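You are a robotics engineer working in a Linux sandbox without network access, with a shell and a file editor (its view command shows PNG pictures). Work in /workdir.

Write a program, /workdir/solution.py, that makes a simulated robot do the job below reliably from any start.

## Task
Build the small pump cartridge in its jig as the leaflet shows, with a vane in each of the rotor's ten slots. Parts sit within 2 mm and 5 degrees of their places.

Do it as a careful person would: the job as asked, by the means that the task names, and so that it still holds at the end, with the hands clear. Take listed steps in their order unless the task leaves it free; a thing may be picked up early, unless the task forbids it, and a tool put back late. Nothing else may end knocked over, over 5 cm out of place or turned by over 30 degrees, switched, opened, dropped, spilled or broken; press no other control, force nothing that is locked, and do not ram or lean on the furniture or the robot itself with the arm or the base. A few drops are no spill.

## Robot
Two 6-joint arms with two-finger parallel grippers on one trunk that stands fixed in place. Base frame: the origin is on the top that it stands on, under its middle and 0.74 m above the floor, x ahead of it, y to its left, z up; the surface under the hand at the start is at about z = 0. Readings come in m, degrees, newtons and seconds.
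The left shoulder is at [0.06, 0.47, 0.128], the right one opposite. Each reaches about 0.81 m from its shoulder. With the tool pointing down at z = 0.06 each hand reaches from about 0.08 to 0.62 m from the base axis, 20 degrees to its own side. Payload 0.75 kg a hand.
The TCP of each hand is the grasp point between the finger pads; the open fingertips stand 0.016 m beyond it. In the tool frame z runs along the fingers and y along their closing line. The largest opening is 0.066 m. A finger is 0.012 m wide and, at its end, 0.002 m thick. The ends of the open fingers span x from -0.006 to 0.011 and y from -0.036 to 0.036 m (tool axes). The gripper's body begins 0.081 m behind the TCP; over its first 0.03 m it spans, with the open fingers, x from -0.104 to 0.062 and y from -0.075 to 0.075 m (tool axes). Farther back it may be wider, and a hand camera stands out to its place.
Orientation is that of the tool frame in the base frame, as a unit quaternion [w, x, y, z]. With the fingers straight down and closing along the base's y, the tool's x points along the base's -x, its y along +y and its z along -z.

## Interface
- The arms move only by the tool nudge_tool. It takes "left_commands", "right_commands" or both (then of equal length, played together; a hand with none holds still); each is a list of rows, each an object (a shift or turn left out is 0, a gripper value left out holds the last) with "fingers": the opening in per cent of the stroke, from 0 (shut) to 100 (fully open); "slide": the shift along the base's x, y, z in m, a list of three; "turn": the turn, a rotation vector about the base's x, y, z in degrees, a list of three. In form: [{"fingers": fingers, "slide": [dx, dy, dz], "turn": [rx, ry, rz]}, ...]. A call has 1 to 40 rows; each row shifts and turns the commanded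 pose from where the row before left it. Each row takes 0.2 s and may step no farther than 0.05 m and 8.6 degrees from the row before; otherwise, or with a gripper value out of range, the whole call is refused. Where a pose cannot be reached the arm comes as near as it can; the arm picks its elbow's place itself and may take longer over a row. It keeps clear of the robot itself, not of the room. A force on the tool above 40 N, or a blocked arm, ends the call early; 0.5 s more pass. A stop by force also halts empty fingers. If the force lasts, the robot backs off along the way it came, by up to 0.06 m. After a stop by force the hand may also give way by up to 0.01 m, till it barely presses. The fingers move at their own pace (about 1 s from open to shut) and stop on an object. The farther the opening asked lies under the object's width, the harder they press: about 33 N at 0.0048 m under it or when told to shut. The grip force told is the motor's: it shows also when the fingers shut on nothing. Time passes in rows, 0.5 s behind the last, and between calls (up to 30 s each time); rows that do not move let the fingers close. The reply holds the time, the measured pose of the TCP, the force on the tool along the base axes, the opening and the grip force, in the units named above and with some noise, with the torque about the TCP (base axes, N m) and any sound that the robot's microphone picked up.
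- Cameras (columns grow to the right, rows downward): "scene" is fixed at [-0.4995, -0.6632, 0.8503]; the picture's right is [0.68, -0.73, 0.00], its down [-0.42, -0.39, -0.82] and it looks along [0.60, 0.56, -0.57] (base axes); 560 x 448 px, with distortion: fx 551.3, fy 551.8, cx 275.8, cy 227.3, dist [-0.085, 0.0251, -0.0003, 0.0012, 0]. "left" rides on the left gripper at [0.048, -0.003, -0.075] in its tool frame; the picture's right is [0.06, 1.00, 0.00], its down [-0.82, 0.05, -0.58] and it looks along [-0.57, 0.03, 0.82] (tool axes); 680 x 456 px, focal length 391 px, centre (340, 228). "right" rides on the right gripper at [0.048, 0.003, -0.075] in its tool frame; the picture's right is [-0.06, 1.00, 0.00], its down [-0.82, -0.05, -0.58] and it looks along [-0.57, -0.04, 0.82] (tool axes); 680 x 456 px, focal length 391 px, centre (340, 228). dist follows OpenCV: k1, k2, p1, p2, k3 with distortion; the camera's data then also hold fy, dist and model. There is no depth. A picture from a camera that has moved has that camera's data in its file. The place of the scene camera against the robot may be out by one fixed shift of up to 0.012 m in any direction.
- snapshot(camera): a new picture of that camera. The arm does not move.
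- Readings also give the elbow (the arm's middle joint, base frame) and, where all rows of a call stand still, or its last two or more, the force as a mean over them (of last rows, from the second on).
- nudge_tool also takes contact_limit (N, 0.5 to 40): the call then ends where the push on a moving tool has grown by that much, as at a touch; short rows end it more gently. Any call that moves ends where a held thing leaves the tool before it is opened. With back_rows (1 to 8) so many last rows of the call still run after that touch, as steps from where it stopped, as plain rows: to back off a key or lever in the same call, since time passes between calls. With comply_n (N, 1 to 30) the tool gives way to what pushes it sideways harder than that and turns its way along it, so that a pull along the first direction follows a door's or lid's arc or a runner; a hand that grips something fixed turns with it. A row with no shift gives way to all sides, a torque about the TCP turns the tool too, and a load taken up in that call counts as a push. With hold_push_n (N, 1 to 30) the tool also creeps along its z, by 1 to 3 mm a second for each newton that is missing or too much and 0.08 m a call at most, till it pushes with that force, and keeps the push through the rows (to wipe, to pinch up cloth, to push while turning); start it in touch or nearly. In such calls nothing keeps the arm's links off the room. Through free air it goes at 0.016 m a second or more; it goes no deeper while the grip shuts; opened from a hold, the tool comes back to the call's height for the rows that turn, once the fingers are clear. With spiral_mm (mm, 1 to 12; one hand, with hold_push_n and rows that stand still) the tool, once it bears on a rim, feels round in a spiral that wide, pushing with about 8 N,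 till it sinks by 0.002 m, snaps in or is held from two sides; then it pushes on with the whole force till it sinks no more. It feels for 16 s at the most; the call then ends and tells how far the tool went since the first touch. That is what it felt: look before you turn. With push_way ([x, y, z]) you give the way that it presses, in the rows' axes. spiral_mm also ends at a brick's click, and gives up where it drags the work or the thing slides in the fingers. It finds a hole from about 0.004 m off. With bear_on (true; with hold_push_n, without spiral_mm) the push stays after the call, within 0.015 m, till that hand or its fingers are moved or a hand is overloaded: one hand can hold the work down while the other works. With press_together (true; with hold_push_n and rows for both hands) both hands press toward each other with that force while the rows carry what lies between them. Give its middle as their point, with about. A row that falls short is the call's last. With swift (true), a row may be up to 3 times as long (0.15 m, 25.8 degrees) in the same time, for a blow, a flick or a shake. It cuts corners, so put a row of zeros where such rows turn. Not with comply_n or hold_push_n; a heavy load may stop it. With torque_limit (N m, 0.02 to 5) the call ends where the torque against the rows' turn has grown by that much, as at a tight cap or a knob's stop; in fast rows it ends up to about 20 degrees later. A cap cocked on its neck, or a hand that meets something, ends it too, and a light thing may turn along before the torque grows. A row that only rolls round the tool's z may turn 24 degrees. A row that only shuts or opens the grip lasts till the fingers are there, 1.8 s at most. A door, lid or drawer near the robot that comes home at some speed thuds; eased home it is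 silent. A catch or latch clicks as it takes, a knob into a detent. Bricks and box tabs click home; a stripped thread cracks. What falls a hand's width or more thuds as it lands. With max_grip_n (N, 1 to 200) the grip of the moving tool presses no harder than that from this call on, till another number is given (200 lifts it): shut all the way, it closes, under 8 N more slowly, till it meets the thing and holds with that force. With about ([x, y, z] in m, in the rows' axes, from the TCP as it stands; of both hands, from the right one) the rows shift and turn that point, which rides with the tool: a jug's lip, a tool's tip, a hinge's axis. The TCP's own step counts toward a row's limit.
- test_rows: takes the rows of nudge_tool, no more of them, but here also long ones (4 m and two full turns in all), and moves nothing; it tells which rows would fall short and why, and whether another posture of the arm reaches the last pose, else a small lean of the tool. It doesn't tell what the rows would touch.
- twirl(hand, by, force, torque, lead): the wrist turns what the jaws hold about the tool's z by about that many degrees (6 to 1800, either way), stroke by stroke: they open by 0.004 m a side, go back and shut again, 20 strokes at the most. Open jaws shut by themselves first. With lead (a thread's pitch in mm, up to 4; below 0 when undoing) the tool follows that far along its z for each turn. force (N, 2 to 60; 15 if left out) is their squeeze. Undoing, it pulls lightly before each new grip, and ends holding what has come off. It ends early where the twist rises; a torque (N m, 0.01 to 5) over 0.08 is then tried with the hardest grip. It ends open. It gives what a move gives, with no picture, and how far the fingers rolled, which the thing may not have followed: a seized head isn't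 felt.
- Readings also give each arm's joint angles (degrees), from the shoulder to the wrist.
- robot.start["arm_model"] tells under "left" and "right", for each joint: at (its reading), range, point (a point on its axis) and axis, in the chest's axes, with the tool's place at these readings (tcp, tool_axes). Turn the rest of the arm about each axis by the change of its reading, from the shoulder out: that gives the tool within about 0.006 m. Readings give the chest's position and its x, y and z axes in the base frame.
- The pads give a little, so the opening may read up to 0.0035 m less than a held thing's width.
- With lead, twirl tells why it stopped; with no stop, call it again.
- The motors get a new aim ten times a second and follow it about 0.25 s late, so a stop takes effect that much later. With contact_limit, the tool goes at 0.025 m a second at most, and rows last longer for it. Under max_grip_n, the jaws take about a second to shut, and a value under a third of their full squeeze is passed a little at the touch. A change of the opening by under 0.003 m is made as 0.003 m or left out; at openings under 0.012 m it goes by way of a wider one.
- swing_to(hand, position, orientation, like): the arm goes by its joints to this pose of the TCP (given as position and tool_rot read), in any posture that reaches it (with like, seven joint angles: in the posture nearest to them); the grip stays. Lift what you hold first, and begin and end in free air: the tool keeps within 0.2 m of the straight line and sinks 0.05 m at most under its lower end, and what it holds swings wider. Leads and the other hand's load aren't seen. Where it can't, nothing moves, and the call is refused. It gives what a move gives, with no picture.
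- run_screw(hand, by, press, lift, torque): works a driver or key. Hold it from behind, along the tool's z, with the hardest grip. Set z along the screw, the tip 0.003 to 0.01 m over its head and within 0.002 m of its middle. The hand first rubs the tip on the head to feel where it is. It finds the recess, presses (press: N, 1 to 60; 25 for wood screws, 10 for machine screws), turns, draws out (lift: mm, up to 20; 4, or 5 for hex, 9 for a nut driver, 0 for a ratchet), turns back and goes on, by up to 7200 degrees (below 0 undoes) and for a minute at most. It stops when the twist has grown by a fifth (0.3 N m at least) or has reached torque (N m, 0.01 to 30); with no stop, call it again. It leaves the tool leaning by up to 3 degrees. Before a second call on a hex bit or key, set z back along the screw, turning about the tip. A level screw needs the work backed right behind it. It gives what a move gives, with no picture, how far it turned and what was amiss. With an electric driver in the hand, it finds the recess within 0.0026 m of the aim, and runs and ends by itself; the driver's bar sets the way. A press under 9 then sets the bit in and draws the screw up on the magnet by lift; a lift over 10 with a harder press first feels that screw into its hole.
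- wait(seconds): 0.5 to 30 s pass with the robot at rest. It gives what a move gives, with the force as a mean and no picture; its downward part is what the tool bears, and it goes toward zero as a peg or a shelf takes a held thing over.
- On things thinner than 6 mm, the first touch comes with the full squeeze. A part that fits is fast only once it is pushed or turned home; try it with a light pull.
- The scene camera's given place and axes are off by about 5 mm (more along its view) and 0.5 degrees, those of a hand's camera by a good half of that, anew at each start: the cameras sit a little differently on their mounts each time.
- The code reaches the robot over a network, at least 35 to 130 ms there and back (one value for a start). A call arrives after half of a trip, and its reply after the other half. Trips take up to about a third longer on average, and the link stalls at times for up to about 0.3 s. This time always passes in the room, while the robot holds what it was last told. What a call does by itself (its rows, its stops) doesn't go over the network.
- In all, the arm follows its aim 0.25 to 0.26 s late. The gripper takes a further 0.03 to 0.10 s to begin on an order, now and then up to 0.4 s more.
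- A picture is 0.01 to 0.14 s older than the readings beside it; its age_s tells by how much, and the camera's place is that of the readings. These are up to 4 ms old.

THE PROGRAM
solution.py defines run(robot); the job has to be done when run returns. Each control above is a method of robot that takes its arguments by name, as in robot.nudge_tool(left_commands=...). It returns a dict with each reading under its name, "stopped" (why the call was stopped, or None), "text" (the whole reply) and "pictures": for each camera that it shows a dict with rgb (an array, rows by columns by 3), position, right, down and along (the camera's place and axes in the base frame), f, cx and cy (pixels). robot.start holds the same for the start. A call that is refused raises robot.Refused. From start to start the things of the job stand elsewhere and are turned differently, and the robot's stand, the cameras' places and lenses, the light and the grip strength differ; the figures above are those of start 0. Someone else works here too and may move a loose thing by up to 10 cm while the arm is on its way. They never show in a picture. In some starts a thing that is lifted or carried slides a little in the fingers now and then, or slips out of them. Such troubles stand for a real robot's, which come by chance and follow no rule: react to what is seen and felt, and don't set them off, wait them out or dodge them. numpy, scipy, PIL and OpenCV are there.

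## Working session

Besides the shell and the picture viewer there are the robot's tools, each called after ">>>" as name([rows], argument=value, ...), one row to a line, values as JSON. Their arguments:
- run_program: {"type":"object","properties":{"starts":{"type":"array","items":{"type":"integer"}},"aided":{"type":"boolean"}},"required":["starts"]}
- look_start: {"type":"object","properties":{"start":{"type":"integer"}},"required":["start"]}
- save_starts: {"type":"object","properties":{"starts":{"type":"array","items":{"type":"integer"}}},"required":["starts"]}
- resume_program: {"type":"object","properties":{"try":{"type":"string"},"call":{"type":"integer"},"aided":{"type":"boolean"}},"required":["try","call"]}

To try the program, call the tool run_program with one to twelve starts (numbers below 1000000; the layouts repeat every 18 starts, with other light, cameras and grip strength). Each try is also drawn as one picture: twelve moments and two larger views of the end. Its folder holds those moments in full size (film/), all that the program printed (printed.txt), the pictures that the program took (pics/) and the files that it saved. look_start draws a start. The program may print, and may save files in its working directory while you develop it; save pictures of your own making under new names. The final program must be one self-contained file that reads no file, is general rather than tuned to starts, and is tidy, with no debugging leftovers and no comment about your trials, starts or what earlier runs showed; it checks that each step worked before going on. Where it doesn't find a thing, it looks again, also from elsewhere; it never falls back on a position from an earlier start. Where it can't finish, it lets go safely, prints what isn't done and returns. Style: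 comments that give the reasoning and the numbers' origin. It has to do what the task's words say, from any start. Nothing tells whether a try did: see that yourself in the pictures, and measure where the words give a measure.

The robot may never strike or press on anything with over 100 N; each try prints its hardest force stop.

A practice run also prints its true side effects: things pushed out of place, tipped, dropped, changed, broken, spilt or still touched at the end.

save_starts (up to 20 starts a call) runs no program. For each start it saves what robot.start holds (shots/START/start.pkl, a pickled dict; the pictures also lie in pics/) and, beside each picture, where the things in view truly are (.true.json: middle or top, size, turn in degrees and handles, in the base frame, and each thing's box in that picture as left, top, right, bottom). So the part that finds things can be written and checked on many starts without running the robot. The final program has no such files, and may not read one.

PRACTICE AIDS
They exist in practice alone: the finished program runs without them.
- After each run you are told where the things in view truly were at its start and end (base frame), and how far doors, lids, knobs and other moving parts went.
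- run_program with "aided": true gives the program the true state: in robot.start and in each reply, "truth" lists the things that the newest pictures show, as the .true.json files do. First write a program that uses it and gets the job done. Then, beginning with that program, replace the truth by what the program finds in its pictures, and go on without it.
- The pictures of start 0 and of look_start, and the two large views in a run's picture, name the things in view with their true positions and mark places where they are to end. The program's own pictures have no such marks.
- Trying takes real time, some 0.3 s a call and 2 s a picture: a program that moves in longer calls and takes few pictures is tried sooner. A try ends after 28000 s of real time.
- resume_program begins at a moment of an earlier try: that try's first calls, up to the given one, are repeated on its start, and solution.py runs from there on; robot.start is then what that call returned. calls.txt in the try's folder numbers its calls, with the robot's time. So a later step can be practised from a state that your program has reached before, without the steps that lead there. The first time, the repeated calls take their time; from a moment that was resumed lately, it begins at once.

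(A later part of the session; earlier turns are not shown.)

```bash
cd /workdir && cat src/g_vanes.py
```

```text
# ---------------------------------------------------------------- the vanes
# Every vane goes in at the same side of the ring, where the cam leaves the most room and the
# slot lies in the arm's own plane, so that the shoulder's and elbow's errors run along the slot.
# The vane then serves as a handle to turn the next slot there.

VANE_GRIP = 8.0                    # how far the pads reach down a vane
VANE_OPENING = 16.0
SLOT_HOME = 25.6                   # radius of a vane's middle at the slot's foot
SLOTS = np.arange(10) * SLOT_PITCH
ALL_POCKETS = range(len(POCKETS))
# Its camera sees a held vane along the pads, and so cannot tell whether it has turned between them.
# Where it does not go in, its end is taken to lie off by these amounts in turn; a slot has 4 mm to spare.
GUESSES = (0, 0, -2.5, 2.5, 0, -5.5, 5.5, -2.5, 2.5, -8.5, 8.5)
LEANS = (-22, -15, -28, -34, -41, -47, -8, 0)   # leaning back, the camera sees under the fingers and the arm reaches farther
FAR = 300.0                        # a cost from which on a vane counts as out of reach
# way: in which the rotor is turned; costs: of bringing a vane there, for each pocket
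Station = namedtuple("Station", "arm bearing way costs")
# number, side: the pocket, and from where it is approached; slot: its bearing on the rotor;
# facing: the vane's bearing against the slot's; turn: of the rotor afterwards
Move = namedtuple("Move", "cost number side lean slot facing turn")


def vane_grasp(lean):
    return grasp_at(UP * BODY, VANE_GRIP, 0, lean)


def aim_radius(angle):
    """Where a vane's middle goes in at a bearing in the jig: halfway from the slot's foot to the cam's chamfer."""
    return (SLOT_FOOT + cam_radius(angle) + 0.4) / 2


def in_slot(frame, slot, radius, height, facing):
    """A vane's pose at a slot's bearing. Facing 180, its x points inward and the camera stays outside."""
    return frame @ level(polar(radius, slot, height), slot + facing)


def as_gripped(arm, grasp, seen):
    """A vane's pose in the tool frame. The pads set its plane; only its place and turn in that
    plane are as they were seen."""
    offset = twist_to(np.eye(4), grasp @ inv(arm.pose) @ seen)
    return inv(grasp) @ nudged(np.eye(4), offset * [1, 0, 1, 0, 1, 0])


def feed(arm, shape, held, mouth, see, deepest=BODY):
    """Lowers a held vane into an opening until the fingertips are 5 mm above it; let go, it slides
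    the rest. mouth() is the pose in which it meets the opening, and see(view, others) renews that.
    The push is too light to turn it between the pads, so it has gone in if the hand gets down.
    Returns its pose in the tool frame and how deep it is."""
    for guess in GUESSES:
        hover = raised(mouth(), 10) @ inv(held)
        if norm(twist_to(arm.pose, hover)) > 20:
            arm.travel(raised(hover, 12))
        arm.come_down(hover, 2.0, tries=2)
        view = arm.look()
        vane = view.fit(shape, view.tool @ held, [0.03, 0.4, 0.03, 0.7, 0.05, 0.5])
        print('held', guess, twist_to(np.eye(4), inv(view.tool @ held) @ vane.pose))  #D
        seen = inv(view.tool) @ vane.pose if vane.score > FAIR else held
        if see(view, [(shape, view.tool @ seen)]):
            seen = seen @ pose([guess, 0, 0])
            goal = mouth() @ inv(seen)
            depth = min(deepest, apply(goal, gripper_hull(0))[:, 2].min() - mouth()[2, 3] - 5)
            touch_down(arm, goal)
            if sink(arm, goal[2, 3] - depth, PUSH, goal[2, 3] - PUSH) < 2.5:
                return seen, depth
        arm.lift(14 + (mouth() - arm.pose @ held)[2, 3])
    raise Trouble("it does not go in")


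def slot_is_filled(view, rotor, slot):
    """An empty slot has under 0.7 of the brightness of the rotor's top beside it, a vane's end
    over 1.0. None if the view does not show the slot."""
    inside = apply(rotor, [polar(radius, slot, BODY) for radius in np.arange(25, 29.1, 0.5)])
    beside = apply(rotor, [polar(radius, slot + off, BODY) for radius in (24, 26, 28) for off in (-14, 14)])
    if not view.unhidden(np.vstack([inside, beside]), [(PLATE, rotor @ pose(-UP * PLATE_TOP))]).all():
        return None
    inside, beside = (np.median(view.colours(view.project(points)[None]).mean(2)) for points in (inside, beside))
    print('   slot', slot, round(inside), round(beside))  #D
    return inside > 0.8 * beside


class VaneFitter(Builder):
    """Also brings the vanes from their block into the rotor's slots."""

    def __init__(self, robot):
        super().__init__(robot)
        self.stock = set(ALL_POCKETS)   # the pockets that hold a vane
        self.empty = list(SLOTS)        # bearings of the empty slots, on the rotor

    @property
    def rotor(self):
        return self.places["jig"] @ self.built["rotor"][1]

    @property
    def turned(self):
        return yaw_of(self.built["rotor"][1])

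    def in_pocket(self, number, side=0):
        return self.places["block"] @ level(POCKETS[number], side)

    def over_pocket(self, number, side, lean):
        """The tool's pose for the last look at a vane; from a little behind, its faces show."""
        return backed(self.in_pocket(number, side) @ pose([-10, 0, 0]) @ vane_grasp(lean), HOVER)

    # ------------------------------------------------------------ taking stock

    def see_rotor(self, view, others=()):
        """Renews the jig's place, the rotor's turn on the shaft and its place within its bore's play."""
        if not self.see_jig(view, others):
            return False
        jig = self.places["jig"]
        expected, others = jig @ level(UP * PLATE_TOP, self.turned), [(self.stack(["rotor"]), jig), *others]
        sighting = best_of(ROTOR, [view.fit(ROTOR, expected, [0.5, 0.5, 0.5, 0.4, 0.4, 3], others),
                                   view.find(ROTOR, expected, 2, [0.5, 0.5, 0.5, 0.4, 0.4, 10], others=others)])
        if sighting.score > FAIR:
            self.built["rotor"] = ROTOR, inv(jig) @ sighting.pose
        return sighting.score > FAIR

    def see_block(self, view, others=()):
        """Renews the block's place, if the view shows it about where it was."""
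        others = [(VANE, self.in_pocket(number)) for number in self.stock] + list(others)
        sighting = view.find(BLOCK, upright(self.places["block"]), 15, LEVEL, 4, others)
        if sighting.score > GOOD:
            self.places["block"] = sighting.pose
        return sighting.score > GOOD

    def count_slots(self, arm):
        """Looks from above which of the ten slots are empty."""
        votes = {slot: [] for slot in SLOTS}
        for view in self.views_of(arm, apply(self.places["jig"], UP * STACK_TOP), (150, 160, 170, 180)):
            if self.see_rotor(view):
                for slot in SLOTS:
                    votes[slot] += [vote for vote in [slot_is_filled(view, self.rotor, slot)] if vote is not None]
            if all(abs(2 * sum(vote) - len(vote)) >= 2 for vote in votes.values()):
                break
        if not all(votes.values()):
            raise Trouble("the rotor's slots cannot be made out")
        self.empty = [slot for slot in SLOTS if np.mean(votes[slot]) <= 0.5]

    def count_pockets(self, arm):
        """Finds the block and looks which pockets hold a vane. From over 20 degrees off the vertical,
        its outline scores over 0.35 at a full pocket and under 0.25 at an empty one."""
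        self.locate(arm, BLOCK)
        unknown = set(ALL_POCKETS)
        for view in self.views_of(arm, apply(self.places["block"], UP * BLOCK_TOP), (200, 220, 200), OBLIQUE):
            if self.see_block(view):
                for number in sorted(unknown):
                    vane = view.fit(VANE, self.in_pocket(number), [0.5, 0.5, 0.3, 0.5, 0.5, 2],
                                    [(BLOCK, self.places["block"])], (3, 2, 2))
                    if vane.seen >= 60 and unit((view.camera - vane.pose)[:3, 3])[2] < np.cos(np.radians(20)):
                        unknown.remove(number)
                        self.stock = self.stock | {number} if vane.score > 0.3 else self.stock - {number}
            if not unknown:
                break
        print('STOCK', sorted(self.stock), 'unknown', unknown)  #D

    # ------------------------------------------------------------ planning

    def pocket_cost(self, arm, number, lean):
        """How awkward it is to take a vane, and the side from which it is best done."""
        def cost(side):
            goal = self.in_pocket(number, side) @ vane_grasp(lean)
            return (self.cost(arm, goal, VANE_OPENING, ["block"]) + arm.strain(raised(goal, 50))
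                    + self.crowding(self.over_pocket(number, side, lean), VANE_OPENING, ["block"]) / 2)
        return min((cost(side), side) for side in (0, 180))

    def slot_cost(self, arm, there, turn, lean, facing=180):
        """How awkward it is to put a vane in at a bearing in the jig, and to turn the rotor with it."""
        jig = self.places["jig"]
        entry = in_slot(jig, there, aim_radius(there), STACK_TOP + 20, facing) @ vane_grasp(lean)
        end = in_slot(jig, there + turn, SLOT_HOME, STACK_TOP - 10, facing) @ vane_grasp(lean)
        cost = sum(self.cost(arm, T, VANE_OPENING, ["jig"]) for T in (entry, end))
        if cost == np.inf or abs(arm.chain.solve(entry) - arm.chain.solve(end)).max() > 180:
            return np.inf
        askew = wrap(yaw_of(jig) + there - bearing(arm.chain.shoulder - jig[:3, 3]), 180)
        return cost + 0.3 * (abs(askew) + abs(wrap(there - 90, 180)) + abs(lean - LEANS[0])) + 30 * (facing == 0)

    def choose_station(self):
        """Of the arms that reach an empty slot, the one with the bearing and way that suit the remaining vanes best."""
        options, empty = [], np.array(self.empty) + self.turned
        for arm in self.arms:
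            pockets = np.array([[self.pocket_cost(arm, number, lean)[0] for lean in LEANS] for number in ALL_POCKETS])

            def costs_at(there, turn, facing=180):
                return (pockets + [self.slot_cost(arm, there, turn, lean, facing) for lean in LEANS]).min(1)
            if pockets.min() < FAR and any(costs_at(there, 0, facing).min() < FAR for facing in (180, 0) for there in empty):
                options += [Station(arm, side + off, way, costs_at(side + off, way * SLOT_PITCH))
                            for side, off, way in product((-90, 90), range(-30, 31, 10), (-1, 1))]
        options = [station for station in options if station.costs.min() < FAR]
        if not options:
            raise Trouble("no arm reaches both the vanes and the jig")
        return min(options, key=lambda station: np.minimum(station.costs, FAR)[list(self.stock or ALL_POCKETS)].mean()
                   + 0.3 * abs(wrap(empty - station.bearing)).min())

    def choose_move(self, station):
        """The easiest way of bringing a vane into an empty slot: best into one at the station, and
        with the turn that brings the next one there. None if there is no way."""
        arm, best = station.arm, Move(FAR, *[None] * 6)
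        pockets = {lean: min((*self.pocket_cost(arm, number, lean), number) for number in self.stock) for lean in LEANS}
        to_station = {slot: wrap(station.bearing - self.turned - slot) for slot in self.empty}
        for slot in sorted(self.empty, key=lambda slot: abs(to_station[slot])):
            wanted = min((turn for other, turn in to_station.items() if other != slot),
                         key=lambda turn: abs(turn - station.way * SLOT_PITCH / 2), default=0)
            wanted = np.clip(wanted, -1.5 * SLOT_PITCH, 1.5 * SLOT_PITCH)
            for lean, facing, turn in product(LEANS, (180, 0), (wanted, 0)):
                cost, side, number = pockets[lean]
                cost += 0.6 * abs(to_station[slot]) + 2 * abs(wanted - turn)
                if cost < best.cost:
                    cost += self.slot_cost(arm, slot + self.turned, turn, lean, facing)
                if cost < best.cost:
                    best = Move(cost, number, side, lean, slot, facing, turn)
        return best if best.cost < FAR else None

    # ------------------------------------------------------------ one vane

    def take_vane(self, arm, number, side, lean):
        """Grips the vane in a pocket and returns its pose in the tool frame."""
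        grasp = vane_grasp(lean)
        arm.travel(self.over_pocket(number, side, lean), opening=VANE_OPENING)
        view = arm.look()
        if not self.see_block(view):
            raise Trouble("the block is no longer where it was")
        self.stock.remove(number)
        vane = view.fit(VANE, self.in_pocket(number, side), [1, 1, 0.3, 0.5, 0.5, 2], [(BLOCK, self.places["block"])])
        if vane.score < FAIR:
            raise Trouble("its pocket is empty")
        reach_for(arm, vane.pose @ grasp, UP * (VANE_GRIP + 5), 0.8)
        arm.take_hold(VANE_THICKNESS)
        return as_gripped(arm, grasp, vane.pose)

    def pocket(self, arm, shape, held, number, side):
        """Stands a held vane in a pocket."""
        feed(arm, shape, held, lambda: raised(self.in_pocket(number, side), BLOCK_TOP - POCKETS[number][2]),
             self.see_block, deepest=10)
        arm.let_go(30)
        self.stock.add(number)

    def relay(self, station):
        """Moves the vanes that cannot be brought straight to the station into handier pockets, with either arm."""
        def easiest(arm, number):
            return min((taking + placing + station.costs[pocket], lean, side, pocket, pocket_side)
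                       for lean in LEANS for taking, side in [self.pocket_cost(arm, number, lean)]
                       for pocket in set(ALL_POCKETS) - self.stock
                       for placing, pocket_side in [self.pocket_cost(arm, pocket, lean)])
        for number in sorted(self.stock, key=lambda number: -station.costs[number])[:len(POCKETS) - len(self.stock)]:
            arm = min(self.arms, key=lambda arm: easiest(arm, number))
            if arm is not self.active:
                self.ready(arm)
                self.locate(arm, BLOCK)
            cost, lean, side, pocket, pocket_side = easiest(arm, number)
            print('RELAY', arm.side, number, cost, lean, side, pocket, pocket_side)  #D
            if cost >= FAR:
                raise Trouble("one of them is out of reach")
            held = self.take_vane(arm, number, side, lean)
            arm.lift(45)
            self.pocket(arm, VANE, held, pocket, pocket_side)

    def turn_rotor(self, arm, move, held, depth):
        """Leads the vane round, and inward to its slot's foot so that it stays off the cam."""
        def tool_at(turn, radius):
            return in_slot(self.rotor, move.slot + turn, radius, BODY - depth, move.facing) @ inv(held)
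        poses = list(map(tool_at, np.linspace(0, move.turn, 13),
                         np.linspace(aim_radius(move.slot + self.turned), SLOT_HOME, 13)))
        twists = [twist_to(a, b) for a, b in zip(poses, poses[1:])]
        arm.play([arm.slack(twists[0])] + twists)
        print('turned', twist_to(np.eye(4), inv(poses[-1] @ held) @ arm.pose @ held), arm.force)  #D
        # Friction keeps the arm about 2 mm short of its command.
        arm.creep(twist_to(arm.pose, tool_at(move.turn, SLOT_HOME - 2)) * [1, 1, 0, 0, 0, 1], step=1.5)
        print('turned', twist_to(np.eye(4), inv(poses[-1] @ held) @ arm.pose @ held), arm.force)  #D
        self.built["rotor"] = ROTOR, self.built["rotor"][1] @ level((0, 0, 0), move.turn)

    def fit_vane(self, arm, move):
        """Brings a vane from its pocket into a slot, turns the rotor on with it, and looks whether it is in."""
        def mouth():
            return in_slot(self.rotor, move.slot, aim_radius(move.slot + self.turned), BODY, move.facing)
        print('VANE', move, round(move.slot + self.turned))  #D
        held = self.take_vane(arm, move.number, move.side, move.lean)
        try:
            arm.lift(35)
            held, depth = feed(arm, VANE, held, mouth, self.see_rotor)
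        except Trouble:
            if arm.holding:
                self.pocket(arm, VANE, held, move.number, move.side)
            raise
        self.turn_rotor(arm, move, held, depth)
        arm.let_go(30)
        view = arm.look()
        if self.see_rotor(view) and slot_is_filled(view, self.rotor, move.slot):
            self.empty.remove(move.slot)
            return
        before = len(self.empty)
        self.count_slots(arm)
        if len(self.empty) >= before:
            raise Trouble("it has not ended up in its slot")
```

```bash
cd /workdir && cat src/h_strays.py src/i_run.py; cat dev/x7.py; cat dev/x9.py; cat dev/sum.sh; cat dev/build.sh; ls dev
```

```text
# ---------------------------------------------------------------- a vane that has fallen
# It lies flat and can only be taken by its edges. Taken near one end with the hand leaning far
# back, it hangs upright once the hand has tipped forward by a right angle; it is then stood in a
# pocket. Where there is no room for leaning, it is first taken from above and laid somewhere clear.

EDGE_OPENING = 20.0
ON_END = pose([BODY / 2, 0, VANE_THICKNESS / 2], rot([0, -90, 0]))   # EDGEWISE's frame in that of LYING
ROOMY = 40.0                               # up to this cost, the gripper passes everything by 5 mm or more
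ON_ITS_BED = [10, 10, 0.1, 0.3, 0.1, 10]   # so small a thing tells its distance badly, so its height is taken as known
CLEARINGS = [level((x, y, 0), yaw) for x, y, yaw in product(range(140, 341, 50), range(-300, 301, 50), range(0, 360, 45))]


def edge_grasp(lean, along):
    """Has the pads' lowest corner that far along a lying vane, on what it lies on."""
    axes = pointing_down(0, lean)
    return pose([along, 0, 0] - axes @ (FINGERTIP + [5, 0, 0]), axes)


FLAT_GRASP = edge_grasp(-45, -10)


def both_ends(lying):
    return lying, lying @ level((0, 0, 0), 180)


def is_solid(points, bodies):
    return np.any([shape.solid(apply(inv(T), points)) for shape, T in bodies], axis=0)


class Assembler(VaneFitter):
    """Also picks up fallen vanes, and sees to it that every slot ends up filled."""

    def bodies(self):
        jig = self.places["jig"]
        return [(self.stack(), jig), (FOOT, jig), (BLOCK, self.places["block"]),
                *((VANE, self.in_pocket(number)) for number in self.stock)]

    def strays_in(self, view, point):
        """What looks like a lying vane, on the stack, the jig's foot, the block or the bench; the likeliest first."""
        jig, block, others = upright(self.places["jig"]), upright(self.places["block"]), self.bodies()
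        bench = level((*point[:2], jig[2, 3]), 0)
        beds = (raised(jig, STACK_TOP), 46), (raised(jig, JIG_TOP), 80), (raised(block, BLOCK_TOP), 80), (bench, 170)
        sightings = [view.fit(LYING, guess, ON_ITS_BED, others) for bed, radius in beds
                     for _, guess in view.search(LYING, bed, radius, np.arange(0, 180, 6), 4, 1.0)
                     if (bed is bench or is_solid(apply(guess, -2 * UP), others)) and has_room(LYING, guess, others)]
        return sorted((s for s in sightings if s.score > FAIR and s.seen > 50), key=lambda s: -s.score)

    def find_stray(self, points):
        """The pose of a vane that lies near one of the points, or None. So small an outline also fits
        on other things, so it has to show again in a close view from elsewhere."""
        for point in points:
            arm = min(self.arms, key=lambda arm: norm((point - arm.chain.shoulder)[:2]) - 150 * (arm is self.active))
            self.ready(arm)
            for view in self.views_of(arm, point, (220, 250)):
                for sighting in self.strays_in(view, point)[:2]:
                    print('STRAY?', P(sighting.pose), sighting.score)  #D
                    close = self.look_at(arm, sighting.pose[:3, 3], 160, [view])
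                    if close is not None:
                        sighting = close.find(LYING, upright(sighting.pose), 8, ON_ITS_BED, 8, self.bodies())
                        if sighting.score > GOOD and sighting.seen > 50:
                            return upright(sighting.pose)
        return None

    def pick_up(self, arm, lying, grasp):
        """Takes a lying vane with the fingertips resting lightly beside it. Returns its pose in the tool frame."""
        def seen(near, radius):
            sighting = arm.look().find(LYING, near, radius, ON_ITS_BED, 8, self.bodies(), count=3)
            if sighting.score < FAIR:
                raise Trouble("it is no longer where it was")
            return upright(sighting.pose)
        self.ready(arm)
        arm.travel(backed(lying @ pose([-10, 0, 0]) @ grasp, HOVER), opening=EDGE_OPENING)
        lying = seen(lying, 30)
        for tries_left in (2, 1, 0):
            arm.come_down(raised(lying @ grasp, 12), 1.5)
            touch_down(arm, lying @ grasp)
            # The fingertips now rest on its bed, which tells its true height.
            lying = seen(raised(lying, (arm.pose - lying @ grasp)[2, 3]), 10)
            print('touched', twist_to(lying @ grasp, arm.pose), arm.force)  #D
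            if norm((arm.pose - lying @ grasp)[:2, 3]) < 3 or not tries_left:
                break
            arm.lift(16)
        arm.take_hold(VANE_WIDTH)
        held = as_gripped(arm, grasp, lying)
        arm.lift(45)
        return held

    def move_clear(self, lying, stander):
        """Lays a vane where the arm that is to stand it up has room to lean, and returns that place."""
        def awkwardness(arm, end, grasp):
            tips = apply(end @ grasp, list(product((-3, 3, 10), (-14, -10, 10, 14), (8, 13))))
            return self.cost(arm, end @ grasp, EDGE_OPENING, ["jig", "block"]) + 20 * is_solid(tips, self.bodies()).sum()
        grasps = [edge_grasp(lean, along) for lean, along in product((0, -20), (-5, -14, 4))]
        arm, lying, grasp = min(product(self.arms, both_ends(lying), grasps), key=lambda way: awkwardness(*way))
        spots = [(cost + self.cost(arm, end @ grasp, EDGE_OPENING) + 0.02 * norm((end - lying)[:3, 3]), end)
                 for spot in CLEARINGS for cost in [self.cost(stander, spot @ FLAT_GRASP)] if cost < ROOMY / 2
                 for end in both_ends(spot)]
        cost, spot = min(spots, key=lambda pair: pair[0], default=(np.inf, None))
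        if cost > ROOMY:
            raise Trouble("there is no clear place for it within reach")
        print('CLEAR', arm.side, P(spot), cost, awkwardness(arm, lying, grasp))  #D
        self.pick_up(arm, lying, grasp)
        self.put_back(arm, raised(spot, arm.jig[2, 3] - 2) @ grasp)
        arm.let_go(40)
        return spot[:3, 3]

    def tipped_cost(self, arm, number, side):
        """How awkward it is to stand a vane that is held by its edges in a pocket."""
        goal = self.in_pocket(number, side) @ inv(ON_END) @ FLAT_GRASP
        return self.cost(arm, goal, EDGE_OPENING, ["block"]) + arm.strain(raised(goal, 50))

    def rescue(self, lying):
        """Brings a lying vane back into the block. While no free pocket is within reach, it is only laid clear."""
        arm, number, side = min(product(self.arms, set(ALL_POCKETS) - self.stock, (-90, 90)),
                                key=lambda way: self.tipped_cost(*way))
        if self.tipped_cost(arm, number, side) > ROOMY:
            self.move_clear(lying, self.active)
            return
        for _ in range(3):
            end = min(both_ends(lying), key=lambda end: self.cost(arm, end @ FLAT_GRASP, EDGE_OPENING))
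            print('RESCUE', arm.side, P(end), self.cost(arm, end @ FLAT_GRASP, EDGE_OPENING), number, side, self.tipped_cost(arm, number, side))  #D
            if self.cost(arm, end @ FLAT_GRASP, EDGE_OPENING) < ROOMY:
                self.pocket(arm, EDGEWISE, self.pick_up(arm, end, FLAT_GRASP) @ ON_END, number, side)
                return
            lying = self.find_stray([self.move_clear(lying, arm)])
            if lying is None:
                break
        raise Trouble("it does not lie as it was laid")

    def gather(self, points):
        """Counts the pockets anew. If a vane is missing, looks for it round the points and takes
        it back. Returns False if it stays missing."""
        self.count_pockets(self.active)
        if len(self.stock) >= len(self.empty):
            return True
        lying = self.find_stray(points)
        if lying is not None:
            self.rescue(lying)
        return lying is not None

    def fill_slots(self):
        """Fits the vanes that stand in the block."""
        station = self.choose_station()
        for _ in range(2):   # the arms see things a little apart, so the choice is made again with the arm's own view
            arm = station.arm
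            self.ready(arm)
            self.count_pockets(arm)
            station = self.choose_station()
            print('STATION', station.arm.side, station[1:])  #D
            if station.arm is arm:
                break
        self.ready(station.arm)
        while self.empty and self.stock:
            move = self.choose_move(station)
            if move is None:
                self.relay(station)
                return
            self.fit_vane(station.arm, move)

    def fit_vanes(self):
        """Goes on until all ten slots are seen to be filled."""
        everywhere, mishaps = [np.array([x, y, 0.0]) for x, y in SURVEY["right"] + SURVEY["left"]], []
        for _ in range(14):
            with tolerating("The vanes"):
                if mishaps:
                    self.gather(mishaps)
                self.count_slots(self.active)
                print('EMPTY', len(self.empty))  #D
                if not self.empty:
                    return
                if not self.stock and not self.gather(everywhere):
                    break
                self.fill_slots()
                mishaps = []
                continue
            mishaps = [self.active.pose[:3, 3] * [1, 1, 0]]
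            with tolerating("The vanes"):
                if self.active.holding:
                    sink(self.active, self.active.pose[2, 3] - 20, PUSH)
                self.active.let_go(40)
        raise Trouble(f"{len(self.empty)} of the slots could not be filled")


# ---------------------------------------------------------------- the job

def run(robot):
    """The leaflet's steps in their order; its first, the plate, is in the jig already."""
    cell = Assembler(robot)
    steps = [("finding the parts", lambda: cell.survey([JIG, ROTOR, RING, COVER, BLOCK])),
             ("the rotor", lambda: cell.build_in("rotor")),
             ("the cam ring", lambda: cell.build_in("ring")),
             ("the vanes", cell.fit_vanes),
             ("the cover", lambda: cell.build_in("cover")),
             ("setting the plate square", cell.square_up)]
    try:
        while steps:
            steps[0][1]()
            del steps[0]
        print("The pump cartridge is built.")
    except Trouble as trouble:
        print(f"Not done: {', '.join(name for name, _ in steps)}, as {trouble}.")
    for arm in cell.arms:
        with tolerating(f"Not done: drawing the {arm.side} hand back"):
            cell.park(arm)

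_bi,_fv,_sv=Assembler.build_in,Assembler.fit_vanes,Assembler.survey
def _build_in(self,name):
    DEV['b']=self;_bi(self,name)
    if name=='ring': self.active.play([]);save_state(self,'ringed')
    if name=='cover': self.active.play([]);save_state(self,'covered')
def _fit_vanes(self): _fv(self);self.active.play([]);save_state(self,'vaned')
def _survey(self,shapes):
    DEV['b']=self;DEV['verbose']=0;_sv(self,shapes);DEV['verbose']=1;print({k:P(v) for k,v in self.places.items() if 'base' not in k})
Assembler.build_in,Assembler.fit_vanes,Assembler.survey=_build_in,_fit_vanes,_survey
_run=run
def run(robot):
    try: _run(robot);print('DONE time',DEV['b'].active.reply['time_s'],time.process_time())
    except Exception: print(traceback.format_exc())

def run(robot):
    b=Assembler(robot)
    try:
        DEV['verbose']=0
        b.survey([JIG,ROTOR,RING,COVER,BLOCK]);print({k:P(v) for k,v in b.places.items()})
        DEV['verbose']=1
        for name in PARTS:
            DROP.update(rate=1/12,left=1,tag=name)
            try: b.build_in(name)
            except Trouble as e: print('The end:',e);break
        print('DONE time',b.active.reply['time_s'],time.process_time())
    except Exception:
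        print(traceback.format_exc())
#!/bin/sh
for d in /workdir/runs/$1_start*; do echo "== $(basename $d) $(grep -c '!!' $d/log.txt) stops, $(grep -c '^VANE' $d/log.txt) picks, $(grep -c '  entry' $d/log.txt) entries"; grep -h 'left the tool\|^DROP\|^TRUTH\|EMPTY\|^Not done\|^SQUARE\|^RESCUE\|^CLEAR\|^The \|^A vane\|DONE\|Trouble\|Slip\|Error\|Stopped\|STATION' $d/log.txt | grep -v 'raise ' | cut -c1-150 | uniq -c | cut -c6-; done
#!/bin/sh
# build.sh            -> final program;  build.sh dev [extra.py] -> with the harness
cd /workdir
if [ "$1" = dev ]; then shift; cat src/*.py dev/harness.py "$@" > solution.py; else cat src/*.py | grep -v '#D$' > solution.py; fi
python3 -c "compile(open('solution.py').read(),'s','exec')"
base.py
build.sh
cover.pkl
crop.py
e1.py
e2.py
e3.py
e4.py
e5.py
e6.py
e7.py
ed.py
finger.pkl
g1.py
g2.py
g3.py
g4.py
g5.py
g6.py
geo.py
harness.py
i1.py
i2.py
i3.py
i4.py
id.pkl
layouts.py
lib.py
mont.py
plate.pkl
plot.py
ring.pkl
rotor.pkl
s1.py
s2.py
s3.py
show.py
stat.py
sum.sh
t1.py
t10.py
t11.py
t12.py
t13.py
t14.py
t2.py
t3.py
t4.py
t5.py
t6.py
t7.py
t8.py
t9.py
u1.py
u2.py
u3.py
u4.py
vs.py
x1.py
x10.py
x2.py
x3.py
x4.py
x5.py
x6.py
x7.py
x8.py
x9.py
```

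```bash
cd /workdir && cat dev/harness.py dev/t5.py dev/ed.py dev/lib.py; sh dev/sum.sh 030
```

```text
# ---- DEV HARNESS (not in the final program)
import pickle, time, traceback
np.set_printoptions(linewidth=200, suppress=True, precision=2)
import builtins
_LOG = open('log.txt', 'a', buffering=1)
def print(*a, file=None, **k): builtins.print(*a, file=file or _LOG, **k)
DEV = dict(n=0, calls=0, verbose=1)
_look = Arm.look
def _dev_look(self):
    v = _look(self); DEV['n'] += 1; v.n = DEV['n']; v.side = self.side
    pickle.dump(dict(jpg=cv2.imencode('.png', v.rgb.astype(np.uint8))[1], f=v.focal, tool=v.tool, mount=self.mount, opening=self.opening, side=self.side,
                     reading=self.reading, angles=self.angles, t=self.reply['time_s']), open('v%03d.pkl' % v.n, 'wb'))
    return v
Arm.look = _dev_look
FITS = []
def P(T): return '(%.1f %.1f %.1f y%.1f t%.1f)' % (*T[:3, 3], yaw_of(T), tilt_of(T))
def PT(T): return '(%.1f %.1f %.1f)' % tuple(T[:3, 3])
_depth = [0]
def _wrap(name):
    orig = getattr(View, name)
    def f(self, shape, *a, **k):
        _depth[0] += 1
        try: s = orig(self, shape, *a, **k)
        finally: _depth[0] -= 1
        if not _depth[0]:
            n = getattr(self, 'n', 0); others = k.get('others', a[2] if name == 'fit' and len(a) > 2 else a[4] if name == 'find' and len(a) > 4 else ()); FITS.append((n, shape.name, s.pose, s.score, self.outline(shape, s.pose, others)[1].astype(np.float32)))
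            pickle.dump(FITS, open('fits.pkl', 'wb'))
            if DEV['verbose']: print(' v%d %s %s %s sc %.2f n%d' % (n, name, shape.name, P(s.pose), s.score, s.seen))
        return s
    setattr(View, name, f)
_wrap('fit'); _wrap('find')
_note = Arm.note
MOVES = []
def _dev_note(self, reply):
    _note(self, reply); DEV['calls'] += 1
    with open('moves.txt', 'a') as f:
        print('%d t%.1f %s %s F%s w%.1f g%.0f %s' % (DEV['calls'], reply['time_s'], self.side[0], PT(self.pose), np.round(self.force), self.opening, reply[self.side + '_grip_force'], DEV.pop('sent', '')), file=f)
    extra = {k: v for k, v in reply.items() if 'sound' in k or 'heard' in k}
    if self.stopped or extra: print(' !! t%.1f' % reply['time_s'], self.side, self.stopped, extra, PT(self.pose))
Arm.note = _dev_note
_play = Arm.play
def _dev_play(self, twists, opening=None, rest=1):
    options=''
    DEV['sent'] = 'sent %d %s %s %s' % (len(twists), np.round(np.sum(twists, 0), 1) if len(twists) else '', '' if opening is None else 'op%.1f' % opening, options or '')
    return _play(self, twists, opening, rest)
Arm.play = _dev_play
def save_state(b, name):
    d = dict(places=b.places, built={k: v[1] for k, v in b.built.items()}, stock=b.stock, empty=b.empty, active=b.active.side,
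             arms=[dict(offsets=a.offsets, mount=a.mount, lead=a.lead, jig=a.jig, mount_known=a.mount_known) for a in b.arms])
    pickle.dump(d, open(name + '.pkl', 'wb')); print('STATE', name, 'time', b.active.reply['time_s'])
def load_state(b, path):
    d = pickle.load(open(path, 'rb')); S = {s.name: s for s in (ROTOR, FILLED_RING, COVER)}
    b.places, b.stock, b.empty = d["places"], d["stock"], d["empty"]; b.built = {k: (S[k], v) for k, v in d['built'].items()}
    for a, s in zip(b.arms, d['arms']):
        a.__dict__.update(s)
        if a.side == d['active']: b.active = a
def fix_start(robot, s):
    st = pickle.load(open('/workdir/shots/%d/start.pkl' % s, 'rb'))
    for k in st: robot.start.setdefault(k, st[k])
    robot.start['pictures'] = st['pictures']
# ---- injected drops
import random
DROP = dict(rate=None, left=0, rng=random.Random(), tag='')
_play2 = Arm.play
def truth(robot, word):
    for cam in ('scene',):
        for t in robot.snapshot(camera=cam).get('truth', []):
            if word in t['name'] and (word != 'vane' or t['name'] == 'small vane' and (t['tilt'] > 8 or not 0.019 < t['centre'][2] < 0.023 and abs(t['centre'][2] - .049) > .002)):
                print('TRUTH', t['name'], np.array(t['centre']) * 1000, 'yaw', t['yaw'], 'tilt', t['tilt'])
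def _drop_play(self, twists, opening=None, rest=1):
    if self.holding and opening is None and DROP['left'] > 0 and len(twists):
        t = DROP['rng'].expovariate(DROP['rate']) / 0.2
        if t < len(twists) + 5:
            n = min(int(t), len(twists)); DROP['left'] -= 1; w = self.opening
            _play2(self, list(twists[:n]), None, 0) if n else None
            print('DROP', DROP['tag'], PT(self.pose), 'jig', PT(self.jig))
            _play2(self, [], max(w + 4, 12.5), 3); p = self.reading
            if w > 11: _play2(self, [np.r_[0, 0, 6, 0, 0, 0]] * 3, None, 1)
            truth(self.robot, DROP['tag'])
            raise Slip('it slipped out of the fingers')
    return _play2(self, twists, opening, rest)
Arm.play = _drop_play
from t3 import *
def one(a):
    s,seed=a
    b=bench(s,Assembler);t=time.time();rng=np.random.default_rng(seed)
    for k in('rotor','ring'): del b.places[k]
    sh=rng.normal(0,9,2) if seed else np.zeros(2)
    for k in('jig','block'): b.places[k]=nudged(b.places[k],np.r_[sh,0,0,0,rng.normal(0,2)*(seed>0)])
    b.active=b.arms[1];b.built['rotor']=ROTOR,level(UP*32,18)
    out=[str(sh.round())]
    b.ready=lambda arm:None;b.locate=lambda *a:None;b.take_vane=lambda arm,n,*a:(b.stock.remove(n),out.append('R%s%d'%(arm.side[0],n)));b.pocket=lambda arm,sh,h,n,s:(b.stock.add(n),out.append('>%d'%n))
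    for arm in b.arms: arm.lift=lambda h:None
    for _ in range(4):
      if not b.empty: break
      try:
        st=b.choose_station();out.append('[%s %d %d]'%(st.arm.side[0],st.bearing,st.way))
        while b.empty:
            m=b.choose_move(st)
            if m is None: b.relay(st);break
            out.append('%d:%.0f/%d'%(m.number,m.cost,m.lean)+('' if abs(wrap(m.slot+b.turned-st.bearing))<1 and abs(m.turn-36*st.way)<1 else '/%.0f/%.0f'%(wrap(m.slot+b.turned),m.turn))+('' if m.facing else 'F'))
            b.stock.remove(m.number);b.empty.remove(m.slot);b.built['rotor']=ROTOR,b.built['rotor'][1]@level((0,0,0),m.turn)
      except Trouble as e: out.append(str(e)[:20])
    return '%d '%(s)+' '.join(out)+' %.0fs'%(time.time()-t)+(' FAIL' if b.empty else '')
from multiprocessing import Pool
for l in Pool(2).map(one,[(int(a),k) for a in sys.argv[2:] or range(18) for k in eval(sys.argv[1])],1): print(l)
def sub(f,a,b,cnt=1):
    f='/workdir/src/'+f;s=open(f).read(); assert s.count(a)>=1,(f,a); open(f,'w').write(s.replace(a,b,cnt))
def between(f,a,b,new):
    f='/workdir/src/'+f;s=open(f).read(); i=s.index(a); j=s.index(b,i) if b else len(s); open(f,'w').write(s[:i]+new+s[j:])
"""offline helpers: loads the src files into one namespace"""
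import sys,glob,pickle,time; sys.path.insert(0,'/workdir/dev')
for _f in sorted(glob.glob('/workdir/src/[a-y]_*.py')): exec(compile(open(_f).read(),_f,'exec'))
from mont import mont
np.set_printoptions(linewidth=200,suppress=True,precision=2)
def rd(r,h):
    w,x,y,z=r[h+'_tool_rot'];return pose(np.array(r[h+'_position'])*1000,Rotation.from_quat([x,y,z,w]).as_matrix())
def nominal(h):
    s=1 if h=='left' else -1
    al=unit(np.array([-.5738,.0345*s,.8183]));ri=np.array([.06*s,.9982,0]);ri=unit(ri-al*(ri@al))
    return pose([47.6,-2.9*s,-75.7],np.array([ri,np.cross(al,ri),al]).T)
def overlay(v,items,s=2,box=None,rot180=True):
    L=[it if isinstance(it,np.ndarray) else (v.outline(it[0],it[1],it[2] if len(it)>2 else ())[1]) for it in items]
    uv=np.vstack(L+[np.zeros((0,2))])
    if box is None and len(uv): lo=np.maximum(uv.min(0)-12,0).astype(int);hi=np.minimum(uv.max(0)+12,[679,455]).astype(int)
    else: box=box or (0,0,680,456);lo,hi=np.array(box[:2]),np.array(box[2:])
    im=cv2.resize(v.rgb[lo[1]:hi[1],lo[0]:hi[0]].astype(np.uint8),None,fx=s,fy=s,interpolation=cv2.INTER_CUBIC).copy()
    for k,u_ in enumerate(L):
        for u in u_: cv2.circle(im,tuple(np.round(((u-lo+.5)*s-.5)*16).astype(int)),10 if s<3 else 14,[(255,0,0),(0,255,0),(255,255,0),(255,0,255),(0,255,255)][k%5],-1,cv2.LINE_AA,4)
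    return im[::-1,::-1].copy() if rot180 else im
SH={s.name:s for s in(JIG,ROTOR,RING,COVER,BLOCK,VANE)}
def view(run,n):
    d=pickle.load(open(f'/workdir/runs/{run}/v{n:03d}.pkl','rb'))
    v=View(dict(rgb=cv2.imdecode(d['jpg'],1),f=d['f'],cx=340,cy=228),d['tool'],d['mount'],d['opening']);v.d=d;return v
def fits(run,n): return [(SH.get(f[1]),*f[2:]) for f in pickle.load(open(f'/workdir/runs/{run}/fits.pkl','rb')) if f[0]==n]
def PT(T): return '(%.1f %.1f %.1f)' % tuple(T[:3, 3])
def P(T): return '(%.1f %.1f %.1f y%.1f t%.1f)' % (*T[:3, 3], yaw_of(T), tilt_of(T))
== 030_start40 0 stops, 10 picks, 13 entries
 1 The rotor: it is no longer where it was.
 1 EMPTY 10
 1 STATION right (-90, -1, array([16.42, 17.73, 19.97, 22.14, 22.24, 16.38, 16.5 , 18.01, 20.6 , 23.  ]))
 1 EMPTY 0
 1 SQUARE 1.8
 1 The pump cartridge is built.
 1 DONE time 981.1 34.711482535
== 030_start55 0 stops, 11 picks, 15 entries
 1 EMPTY 10
 1 STATION right (-90, 1, array([18.82, 20.75, 22.71, 35.73, 47.8 , 15.36, 17.4 , 22.49, 26.75, 30.78]))
 1 The vanes: its pocket is empty.
 1 EMPTY 5
 1 STATION right (-90, 1, array([19.28, 20.36, 23.11, 29.6 , 46.15, 16.07, 17.69, 18.54, 27.01, 31.2 ]))
 1 EMPTY 1
 1 STATION right (-90, 1, array([19.17, 19.79, 22.98, 29.15, 45.06, 16.05, 17.21, 18.42, 26.65, 30.88]))
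 1 EMPTY 0
 1 SQUARE 1.0
 1 The pump cartridge is built.
 1 DONE time 1120.8 43.055955688
== 030_start57 0 stops, 10 picks, 13 entries
 1 EMPTY 10
 1 STATION left (90, -1, array([28.26, 29.04, 29.73, 30.34, 30.91, 23.59, 24.45, 25.19, 25.84, 26.45]))
 1 EMPTY 0
 1 SQUARE -0.8
 1 The pump cartridge is built.
 1 DONE time 810.3 23.046411005
== 030_start67 1 stops, 10 picks, 14 entries
 1 EMPTY 10
 1 STATION right (-90, 1, array([17.36, 17.04, 16.68, 16.42, 16.33, 16.8 , 16.48, 16.15, 15.91, 15.78]))
 1 EMPTY 0
 1 The cover: stopped in row 1 (left hand): the force on the tool passed its limit at 40 N (the readings are from after the stop); the commanded pose is 
 1 SQUARE 1.3
 1 The pump cartridge is built.
 1 DONE time 970.3 38.716565285
== 030_start73 0 stops, 10 picks, 17 entries
 1 EMPTY 10
 1 STATION right (-90, 1, array([19.02, 20.72, 22.92, 35.84, 48.16, 15.63, 17.59, 22.65, 26.97, 31.04]))
 1 EMPTY 0
 1 SQUARE 0.4
 1 The pump cartridge is built.
 1 DONE time 1037.5 28.719579894
== 030_start74 30 stops, 13 picks, 13 entries
 1 The rotor: it is no longer where it was.
 1 The rotor: no arm reaches both it and the jig.
 1 EMPTY 10
 1 STATION left (90, -1, array([46.43, 31.79, 25.2 , 21.27, 22.17, 43.9 , 29.44, 27.87, 22.46, 23.42]))
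 1 The vanes: the left arm does not get there.
 1 EMPTY 1
 1 STATION left (90, -1, array([206.45,  32.25,  25.69,  21.97,  22.88,  52.64,  29.95,  28.33,  23.1 ,  24.1 ]))
 1 The vanes: the left arm does not get there.
 1 EMPTY 1
 1 STATION left (90, -1, array([365.69,  31.62,  25.01,  21.29,  22.21,  51.91,  29.28,  27.66,  22.5 ,  23.45]))
 1 The vanes: the left arm does not get there.
 1 EMPTY 1
 1 STATION left (90, -1, array([525.07,  29.39,  26.15,  21.51,  20.71,  49.09,  25.23,  24.22,  23.38,  22.63]))
 1 EMPTY 0
 1 SQUARE 1.5
 1 The pump cartridge is built.
 1 DONE time 1159.0 67.551373967
== 030_start79 0 stops, 22 picks, 11 entries
 1 EMPTY 10
 1 STATION left (90, -1, array([47.69, 38.56, 30.8 , 23.88, 21.02, 41.44, 29.74, 25.09, 20.54, 41.49]))
 1 The vanes: the left arm cannot reach [148. -47.  79.].
 1 EMPTY 2
 1 STATION left (90, -1, array([50.46, 41.43, 31.88, 27.  , 21.15, 44.18, 32.66, 25.67, 22.26, 19.79]))
 1 The vanes: the left arm cannot reach [149. -48.  80.].
 1 EMPTY 2
 1 STATION left (90, -1, array([50.27, 41.22, 31.66, 26.76, 21.04, 44.01, 32.46, 25.47, 22.15, 20.66]))
 1 The vanes: the left arm cannot reach [149. -47.  79.].
 1 EMPTY 2
 1 STATION left (90, -1, array([50.37, 41.32, 31.77, 26.81, 21.14, 44.07, 32.51, 25.53, 22.25, 19.82]))
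 1 The vanes: the left arm cannot reach [149. -48.  80.].
 1 EMPTY 2
 1 STATION left (90, -1, array([50.25, 41.2 , 31.65, 26.67, 21.12, 43.94, 32.38, 25.4 , 22.23, 19.87]))
 1 The vanes: the left arm cannot reach [149. -48.  79.].
 1 EMPTY 2
 1 STATION left (90, -1, array([46.78, 37.73, 28.17, 24.96, 21.32, 41.63, 29.48, 22.91, 20.36, 19.33]))
 1 The vanes: the left arm cannot reach [148. -48.  79.].
 1 EMPTY 2
 1 STATION left (90, -1, array([50.23, 41.18, 31.62, 26.74, 21.11, 44.01, 32.43, 25.47, 22.22, 19.78]))
 1 The vanes: the left arm cannot reach [149. -47.  79.].
 1 EMPTY 2
 1 STATION left (90, -1, array([50.47, 41.42, 31.86, 26.87, 21.08, 44.15, 32.64, 25.6 , 22.19, 19.7 ]))
 1 The vanes: the left arm cannot reach [149. -47.  80.].
 1 EMPTY 2
 1 STATION left (90, -1, array([50.03, 40.97, 31.42, 26.51, 21.09, 43.8 , 32.2 , 25.25, 22.2 , 21.11]))
 1 The vanes: the left arm cannot reach [149. -48.  79.].
 1 EMPTY 2
 1 STATION left (90, -1, array([50.38, 41.33, 31.76, 26.78, 21.08, 44.07, 32.56, 25.52, 22.19, 19.77]))
 1 The vanes: the left arm cannot reach [149. -47.  79.].
 1 EMPTY 2
 1 STATION left (90, -1, array([50.21, 41.16, 31.6 , 26.62, 21.11, 43.89, 32.38, 25.35, 22.22, 20.8 ]))
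 1 The vanes: the left arm cannot reach [149. -48.  79.].
 1 EMPTY 2
 1 STATION left (90, -1, array([50.12, 41.07, 31.51, 26.59, 21.12, 43.9 , 32.34, 25.34, 22.23, 19.79]))
 1 The vanes: the left arm cannot reach [149. -48.  79.].
 1 EMPTY 2
 1 STATION left (90, -1, array([49.98, 40.94, 31.39, 26.5 , 21.06, 43.72, 32.17, 25.2 , 22.17, 21.24]))
 1 The vanes: the left arm cannot reach [149. -48.  79.].
 1 EMPTY 2
 1 STATION left (90, -1, array([50.35, 41.29, 31.72, 26.76, 21.08, 44.09, 32.54, 25.52, 22.19, 20.29]))
 1 The vanes: the left arm cannot reach [149. -47.  79.].
 1 Not done: the vanes, the cover, setting the plate square, as 2 of the slots could not be filled.
 1 DONE time 1472.9 115.709532385
== 030_start83 0 stops, 0 picks, 2 entries
 1 EMPTY 10
 1 The vanes: the right camera does not show the jig well.
 1     try: _run(robot);print('DONE time',DEV['b'].active.reply['time_s'],time.process_time())
 1 TypeError: 'NoneType' object is not subscriptable
```

View /workdir/start0/pics/000_scene.png

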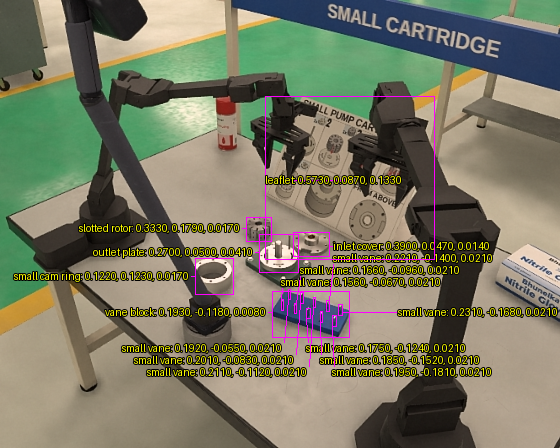

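```bash
cd /workdir && tail -45 runs/030_start83/log.txt | cut -c1-170; echo; head -40 runs/030_start74/log.txt | cut -c1-170
```

```text
 v33 find jig (279.9 146.4 1.0 y-3.1 t0.9) sc 0.47 n561
The vanes: the right camera does not show the jig well.
 v34 find block (244.6 -19.0 2.2 y-3.5 t0.3) sc 0.80 n270
 v35 find block (244.4 -18.2 1.3 y-3.6 t0.4) sc 0.91 n182
 v35 fit vane (222.0 -77.1 5.5 y-3.8 t0.3) sc 0.72 n78
 v35 fit vane (223.7 -47.2 5.4 y-3.1 t0.3) sc 0.68 n80
 v35 fit vane (225.5 -17.2 5.4 y-3.5 t0.5) sc 0.70 n84
 v35 fit vane (227.3 12.6 5.2 y-3.9 t0.5) sc 0.62 n94
 v35 fit vane (229.4 42.6 5.1 y-4.0 t0.3) sc 0.65 n90
 v35 fit vane (259.3 -79.5 5.3 y-4.2 t0.4) sc 0.62 n78
 v35 fit vane (261.6 -49.6 5.2 y-3.5 t0.4) sc 0.68 n80
 v35 fit vane (263.6 -19.7 5.1 y-4.1 t0.3) sc 0.69 n80
 v35 fit vane (265.4 10.2 5.0 y-4.0 t0.4) sc 0.67 n80
 v35 fit vane (267.3 40.0 4.8 y-4.0 t0.4) sc 0.63 n77
 v36 find block (243.8 -18.0 3.0 y-3.5 t0.6) sc 0.87 n245
 v36 fit vane (221.3 -76.9 7.2 y-2.8 t0.7) sc 0.49 n79
 v36 fit vane (259.1 -79.1 6.8 y-0.7 t0.6) sc 0.70 n68
STOCK [0, 1, 2, 3, 4, 5, 6, 7, 8, 9] unknown set()
Traceback (most recent call last):
  File "solution.py", line 1903, in run
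    try: _run(robot);print('DONE time',DEV['b'].active.reply['time_s'],time.process_time())
         ~~~~^^^^^^^
  File "solution.py", line 1800, in run
    steps[0][1]()
    ~~~~~~~~~~~^^
  File "solution.py", line 1897, in _fit_vanes
    def _fit_vanes(self): _fv(self);self.active.play([]);save_state(self,'vaned')
                          ~~~^^^^^^
  File "solution.py", line 1770, in fit_vanes
    self.count_slots(self.active)
    ~~~~~~~~~~~~~~~~^^^^^^^^^^^^^
  File "solution.py", line 1438, in count_slots
    if self.see_rotor(view):
       ~~~~~~~~~~~~~~^^^^^^
  File "solution.py", line 1416, in see_rotor
    if not self.see_jig(view, others):
           ~~~~~~~~~~~~^^^^^^^^^^^^^^
  File "solution.py", line 1106, in see_jig
    shape, jig = self.stack(["rotor"] if "ring" in self.built else []), upright(self.active.jig)
                                                                        ~~~~~~~^^^^^^^^^^^^^^^^^
  File "solution.py", line 96, in upright
    return level(T[:3, 3], yaw_of(T))
                 ~^^^^^^^
TypeError: 'NoneType' object is not subscriptable


 v0 fit fingers (0.6 -2.2 2.4 y-0.1 t0.3) sc 0.94 n114
 v0 fit fingers (-0.2 0.7 2.5 y-0.3 t0.1) sc 0.93 n114
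{'mast': '(0.0 0.0 0.0 y0.0 t0.0)', 'jig': '(268.6 160.8 4.7 y-1.6 t0.0)', 'block': '(303.2 -5.6 -4.3 y-2.8 t0.0)', 'cover': '(276.0 348.6 0.1 y-0.2 t0.0)', 'rotor': '(58
 v9 find jig (269.8 160.9 2.7 y-0.8 t1.9) sc 0.88 n437
 v10 find jig (276.5 149.0 1.4 y-1.1 t0.4) sc 0.86 n399
 v11 find jig (273.0 155.1 -0.1 y-0.1 t0.3) sc 0.77 n359
 v12 find jig (276.2 149.3 1.9 y-0.7 t0.3) sc 0.83 n431
 v13 find jig (277.5 148.4 1.3 y-0.6 t0.2) sc 0.87 n363
 v14 find rotor (69.5 176.7 -0.8 y-16.1 t0.3) sc 0.67 n293
PLAN rotor 22.886872524943694 left 378.0 lean 32.0
 v15 find rotor (69.4 180.4 -0.9 y-11.2 t0.3) sc 0.03 n283
The rotor: it is no longer where it was.
 v16 find rotor (147.4 167.6 -0.2 y13.7 t0.1) sc 0.67 n110
 v16 find rotor (130.4 175.4 7.4 y-17.8 t39.0) sc 0.09 n203
 v16 find rotor (147.0 164.6 -1.1 y15.5 t6.1) sc 0.66 n110
 v16 find rotor (147.0 166.1 -1.2 y14.6 t3.0) sc 0.67 n110
 v16 find rotor (148.6 178.2 43.7 y1.9 t31.4) sc 0.06 n196
 v16 find rotor (156.3 179.4 60.3 y-4.2 t27.2) sc 0.04 n192
 v16 find rotor (2.4 81.8 30.6 y21.0 t39.5) sc 0.64 n207
 v16 find rotor (124.6 186.0 62.5 y0.8 t32.7) sc 0.05 n284
 v16 find rotor (172.3 169.5 90.9 y11.1 t21.9) sc 0.05 n161
 v16 find rotor (148.0 161.9 0.9 y17.1 t11.9) sc 0.65 n109
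 v16 find rotor (148.5 160.3 3.9 y-18.0 t15.5) sc 0.62 n111
 v16 find rotor (123.5 154.9 52.3 y16.3 t42.4) sc 0.05 n202
 v16 find rotor (123.8 167.4 70.0 y12.2 t27.5) sc 0.04 n254
 v16 find rotor (147.3 165.6 0.5 y15.8 t4.6) sc 0.64 n105
 v16 find rotor (-17.2 202.0 12.1 y21.0 t37.8) sc 0.58 n295
 v16 find rotor (-6.5 184.2 21.8 y13.1 t38.2) sc 0.62 n294
 v16 find rotor (144.9 132.8 92.6 y4.4 t42.4) sc 0.06 n245
 v16 find rotor (162.0 175.9 66.1 y-4.8 t27.9) sc 0.06 n193
 v16 find rotor (147.0 166.7 -1.0 y14.2 t1.9) sc 0.66 n110
 v16 find rotor (146.1 188.9 86.5 y-7.9 t22.9) sc 0.05 n262
 v16 find rotor (157.6 177.2 51.4 y8.3 t40.9) sc 0.09 n212
askew (2.4 81.8 30.6 y21.0 t39.5) 0.6404609396516716 207
The rotor: no arm reaches both it and the jig.
 v17 find rotor (-53.2 -4.1 -0.5 y9.1 t0.1) sc 0.09 n295
 v17 find rotor (65.6 100.8 74.8 y-0.5 t27.8) sc 0.09 n293
 v17 find rotor (93.4 95.6 101.6 y13.1 t38.7) sc 0.12 n252
 v17 find rotor (10.7 55.3 36.8 y17.1 t8.8) sc 0.11 n295
 v17 find rotor (49.4 87.7 63.8 y-4.2 t27.0) sc 0.11 n294
```

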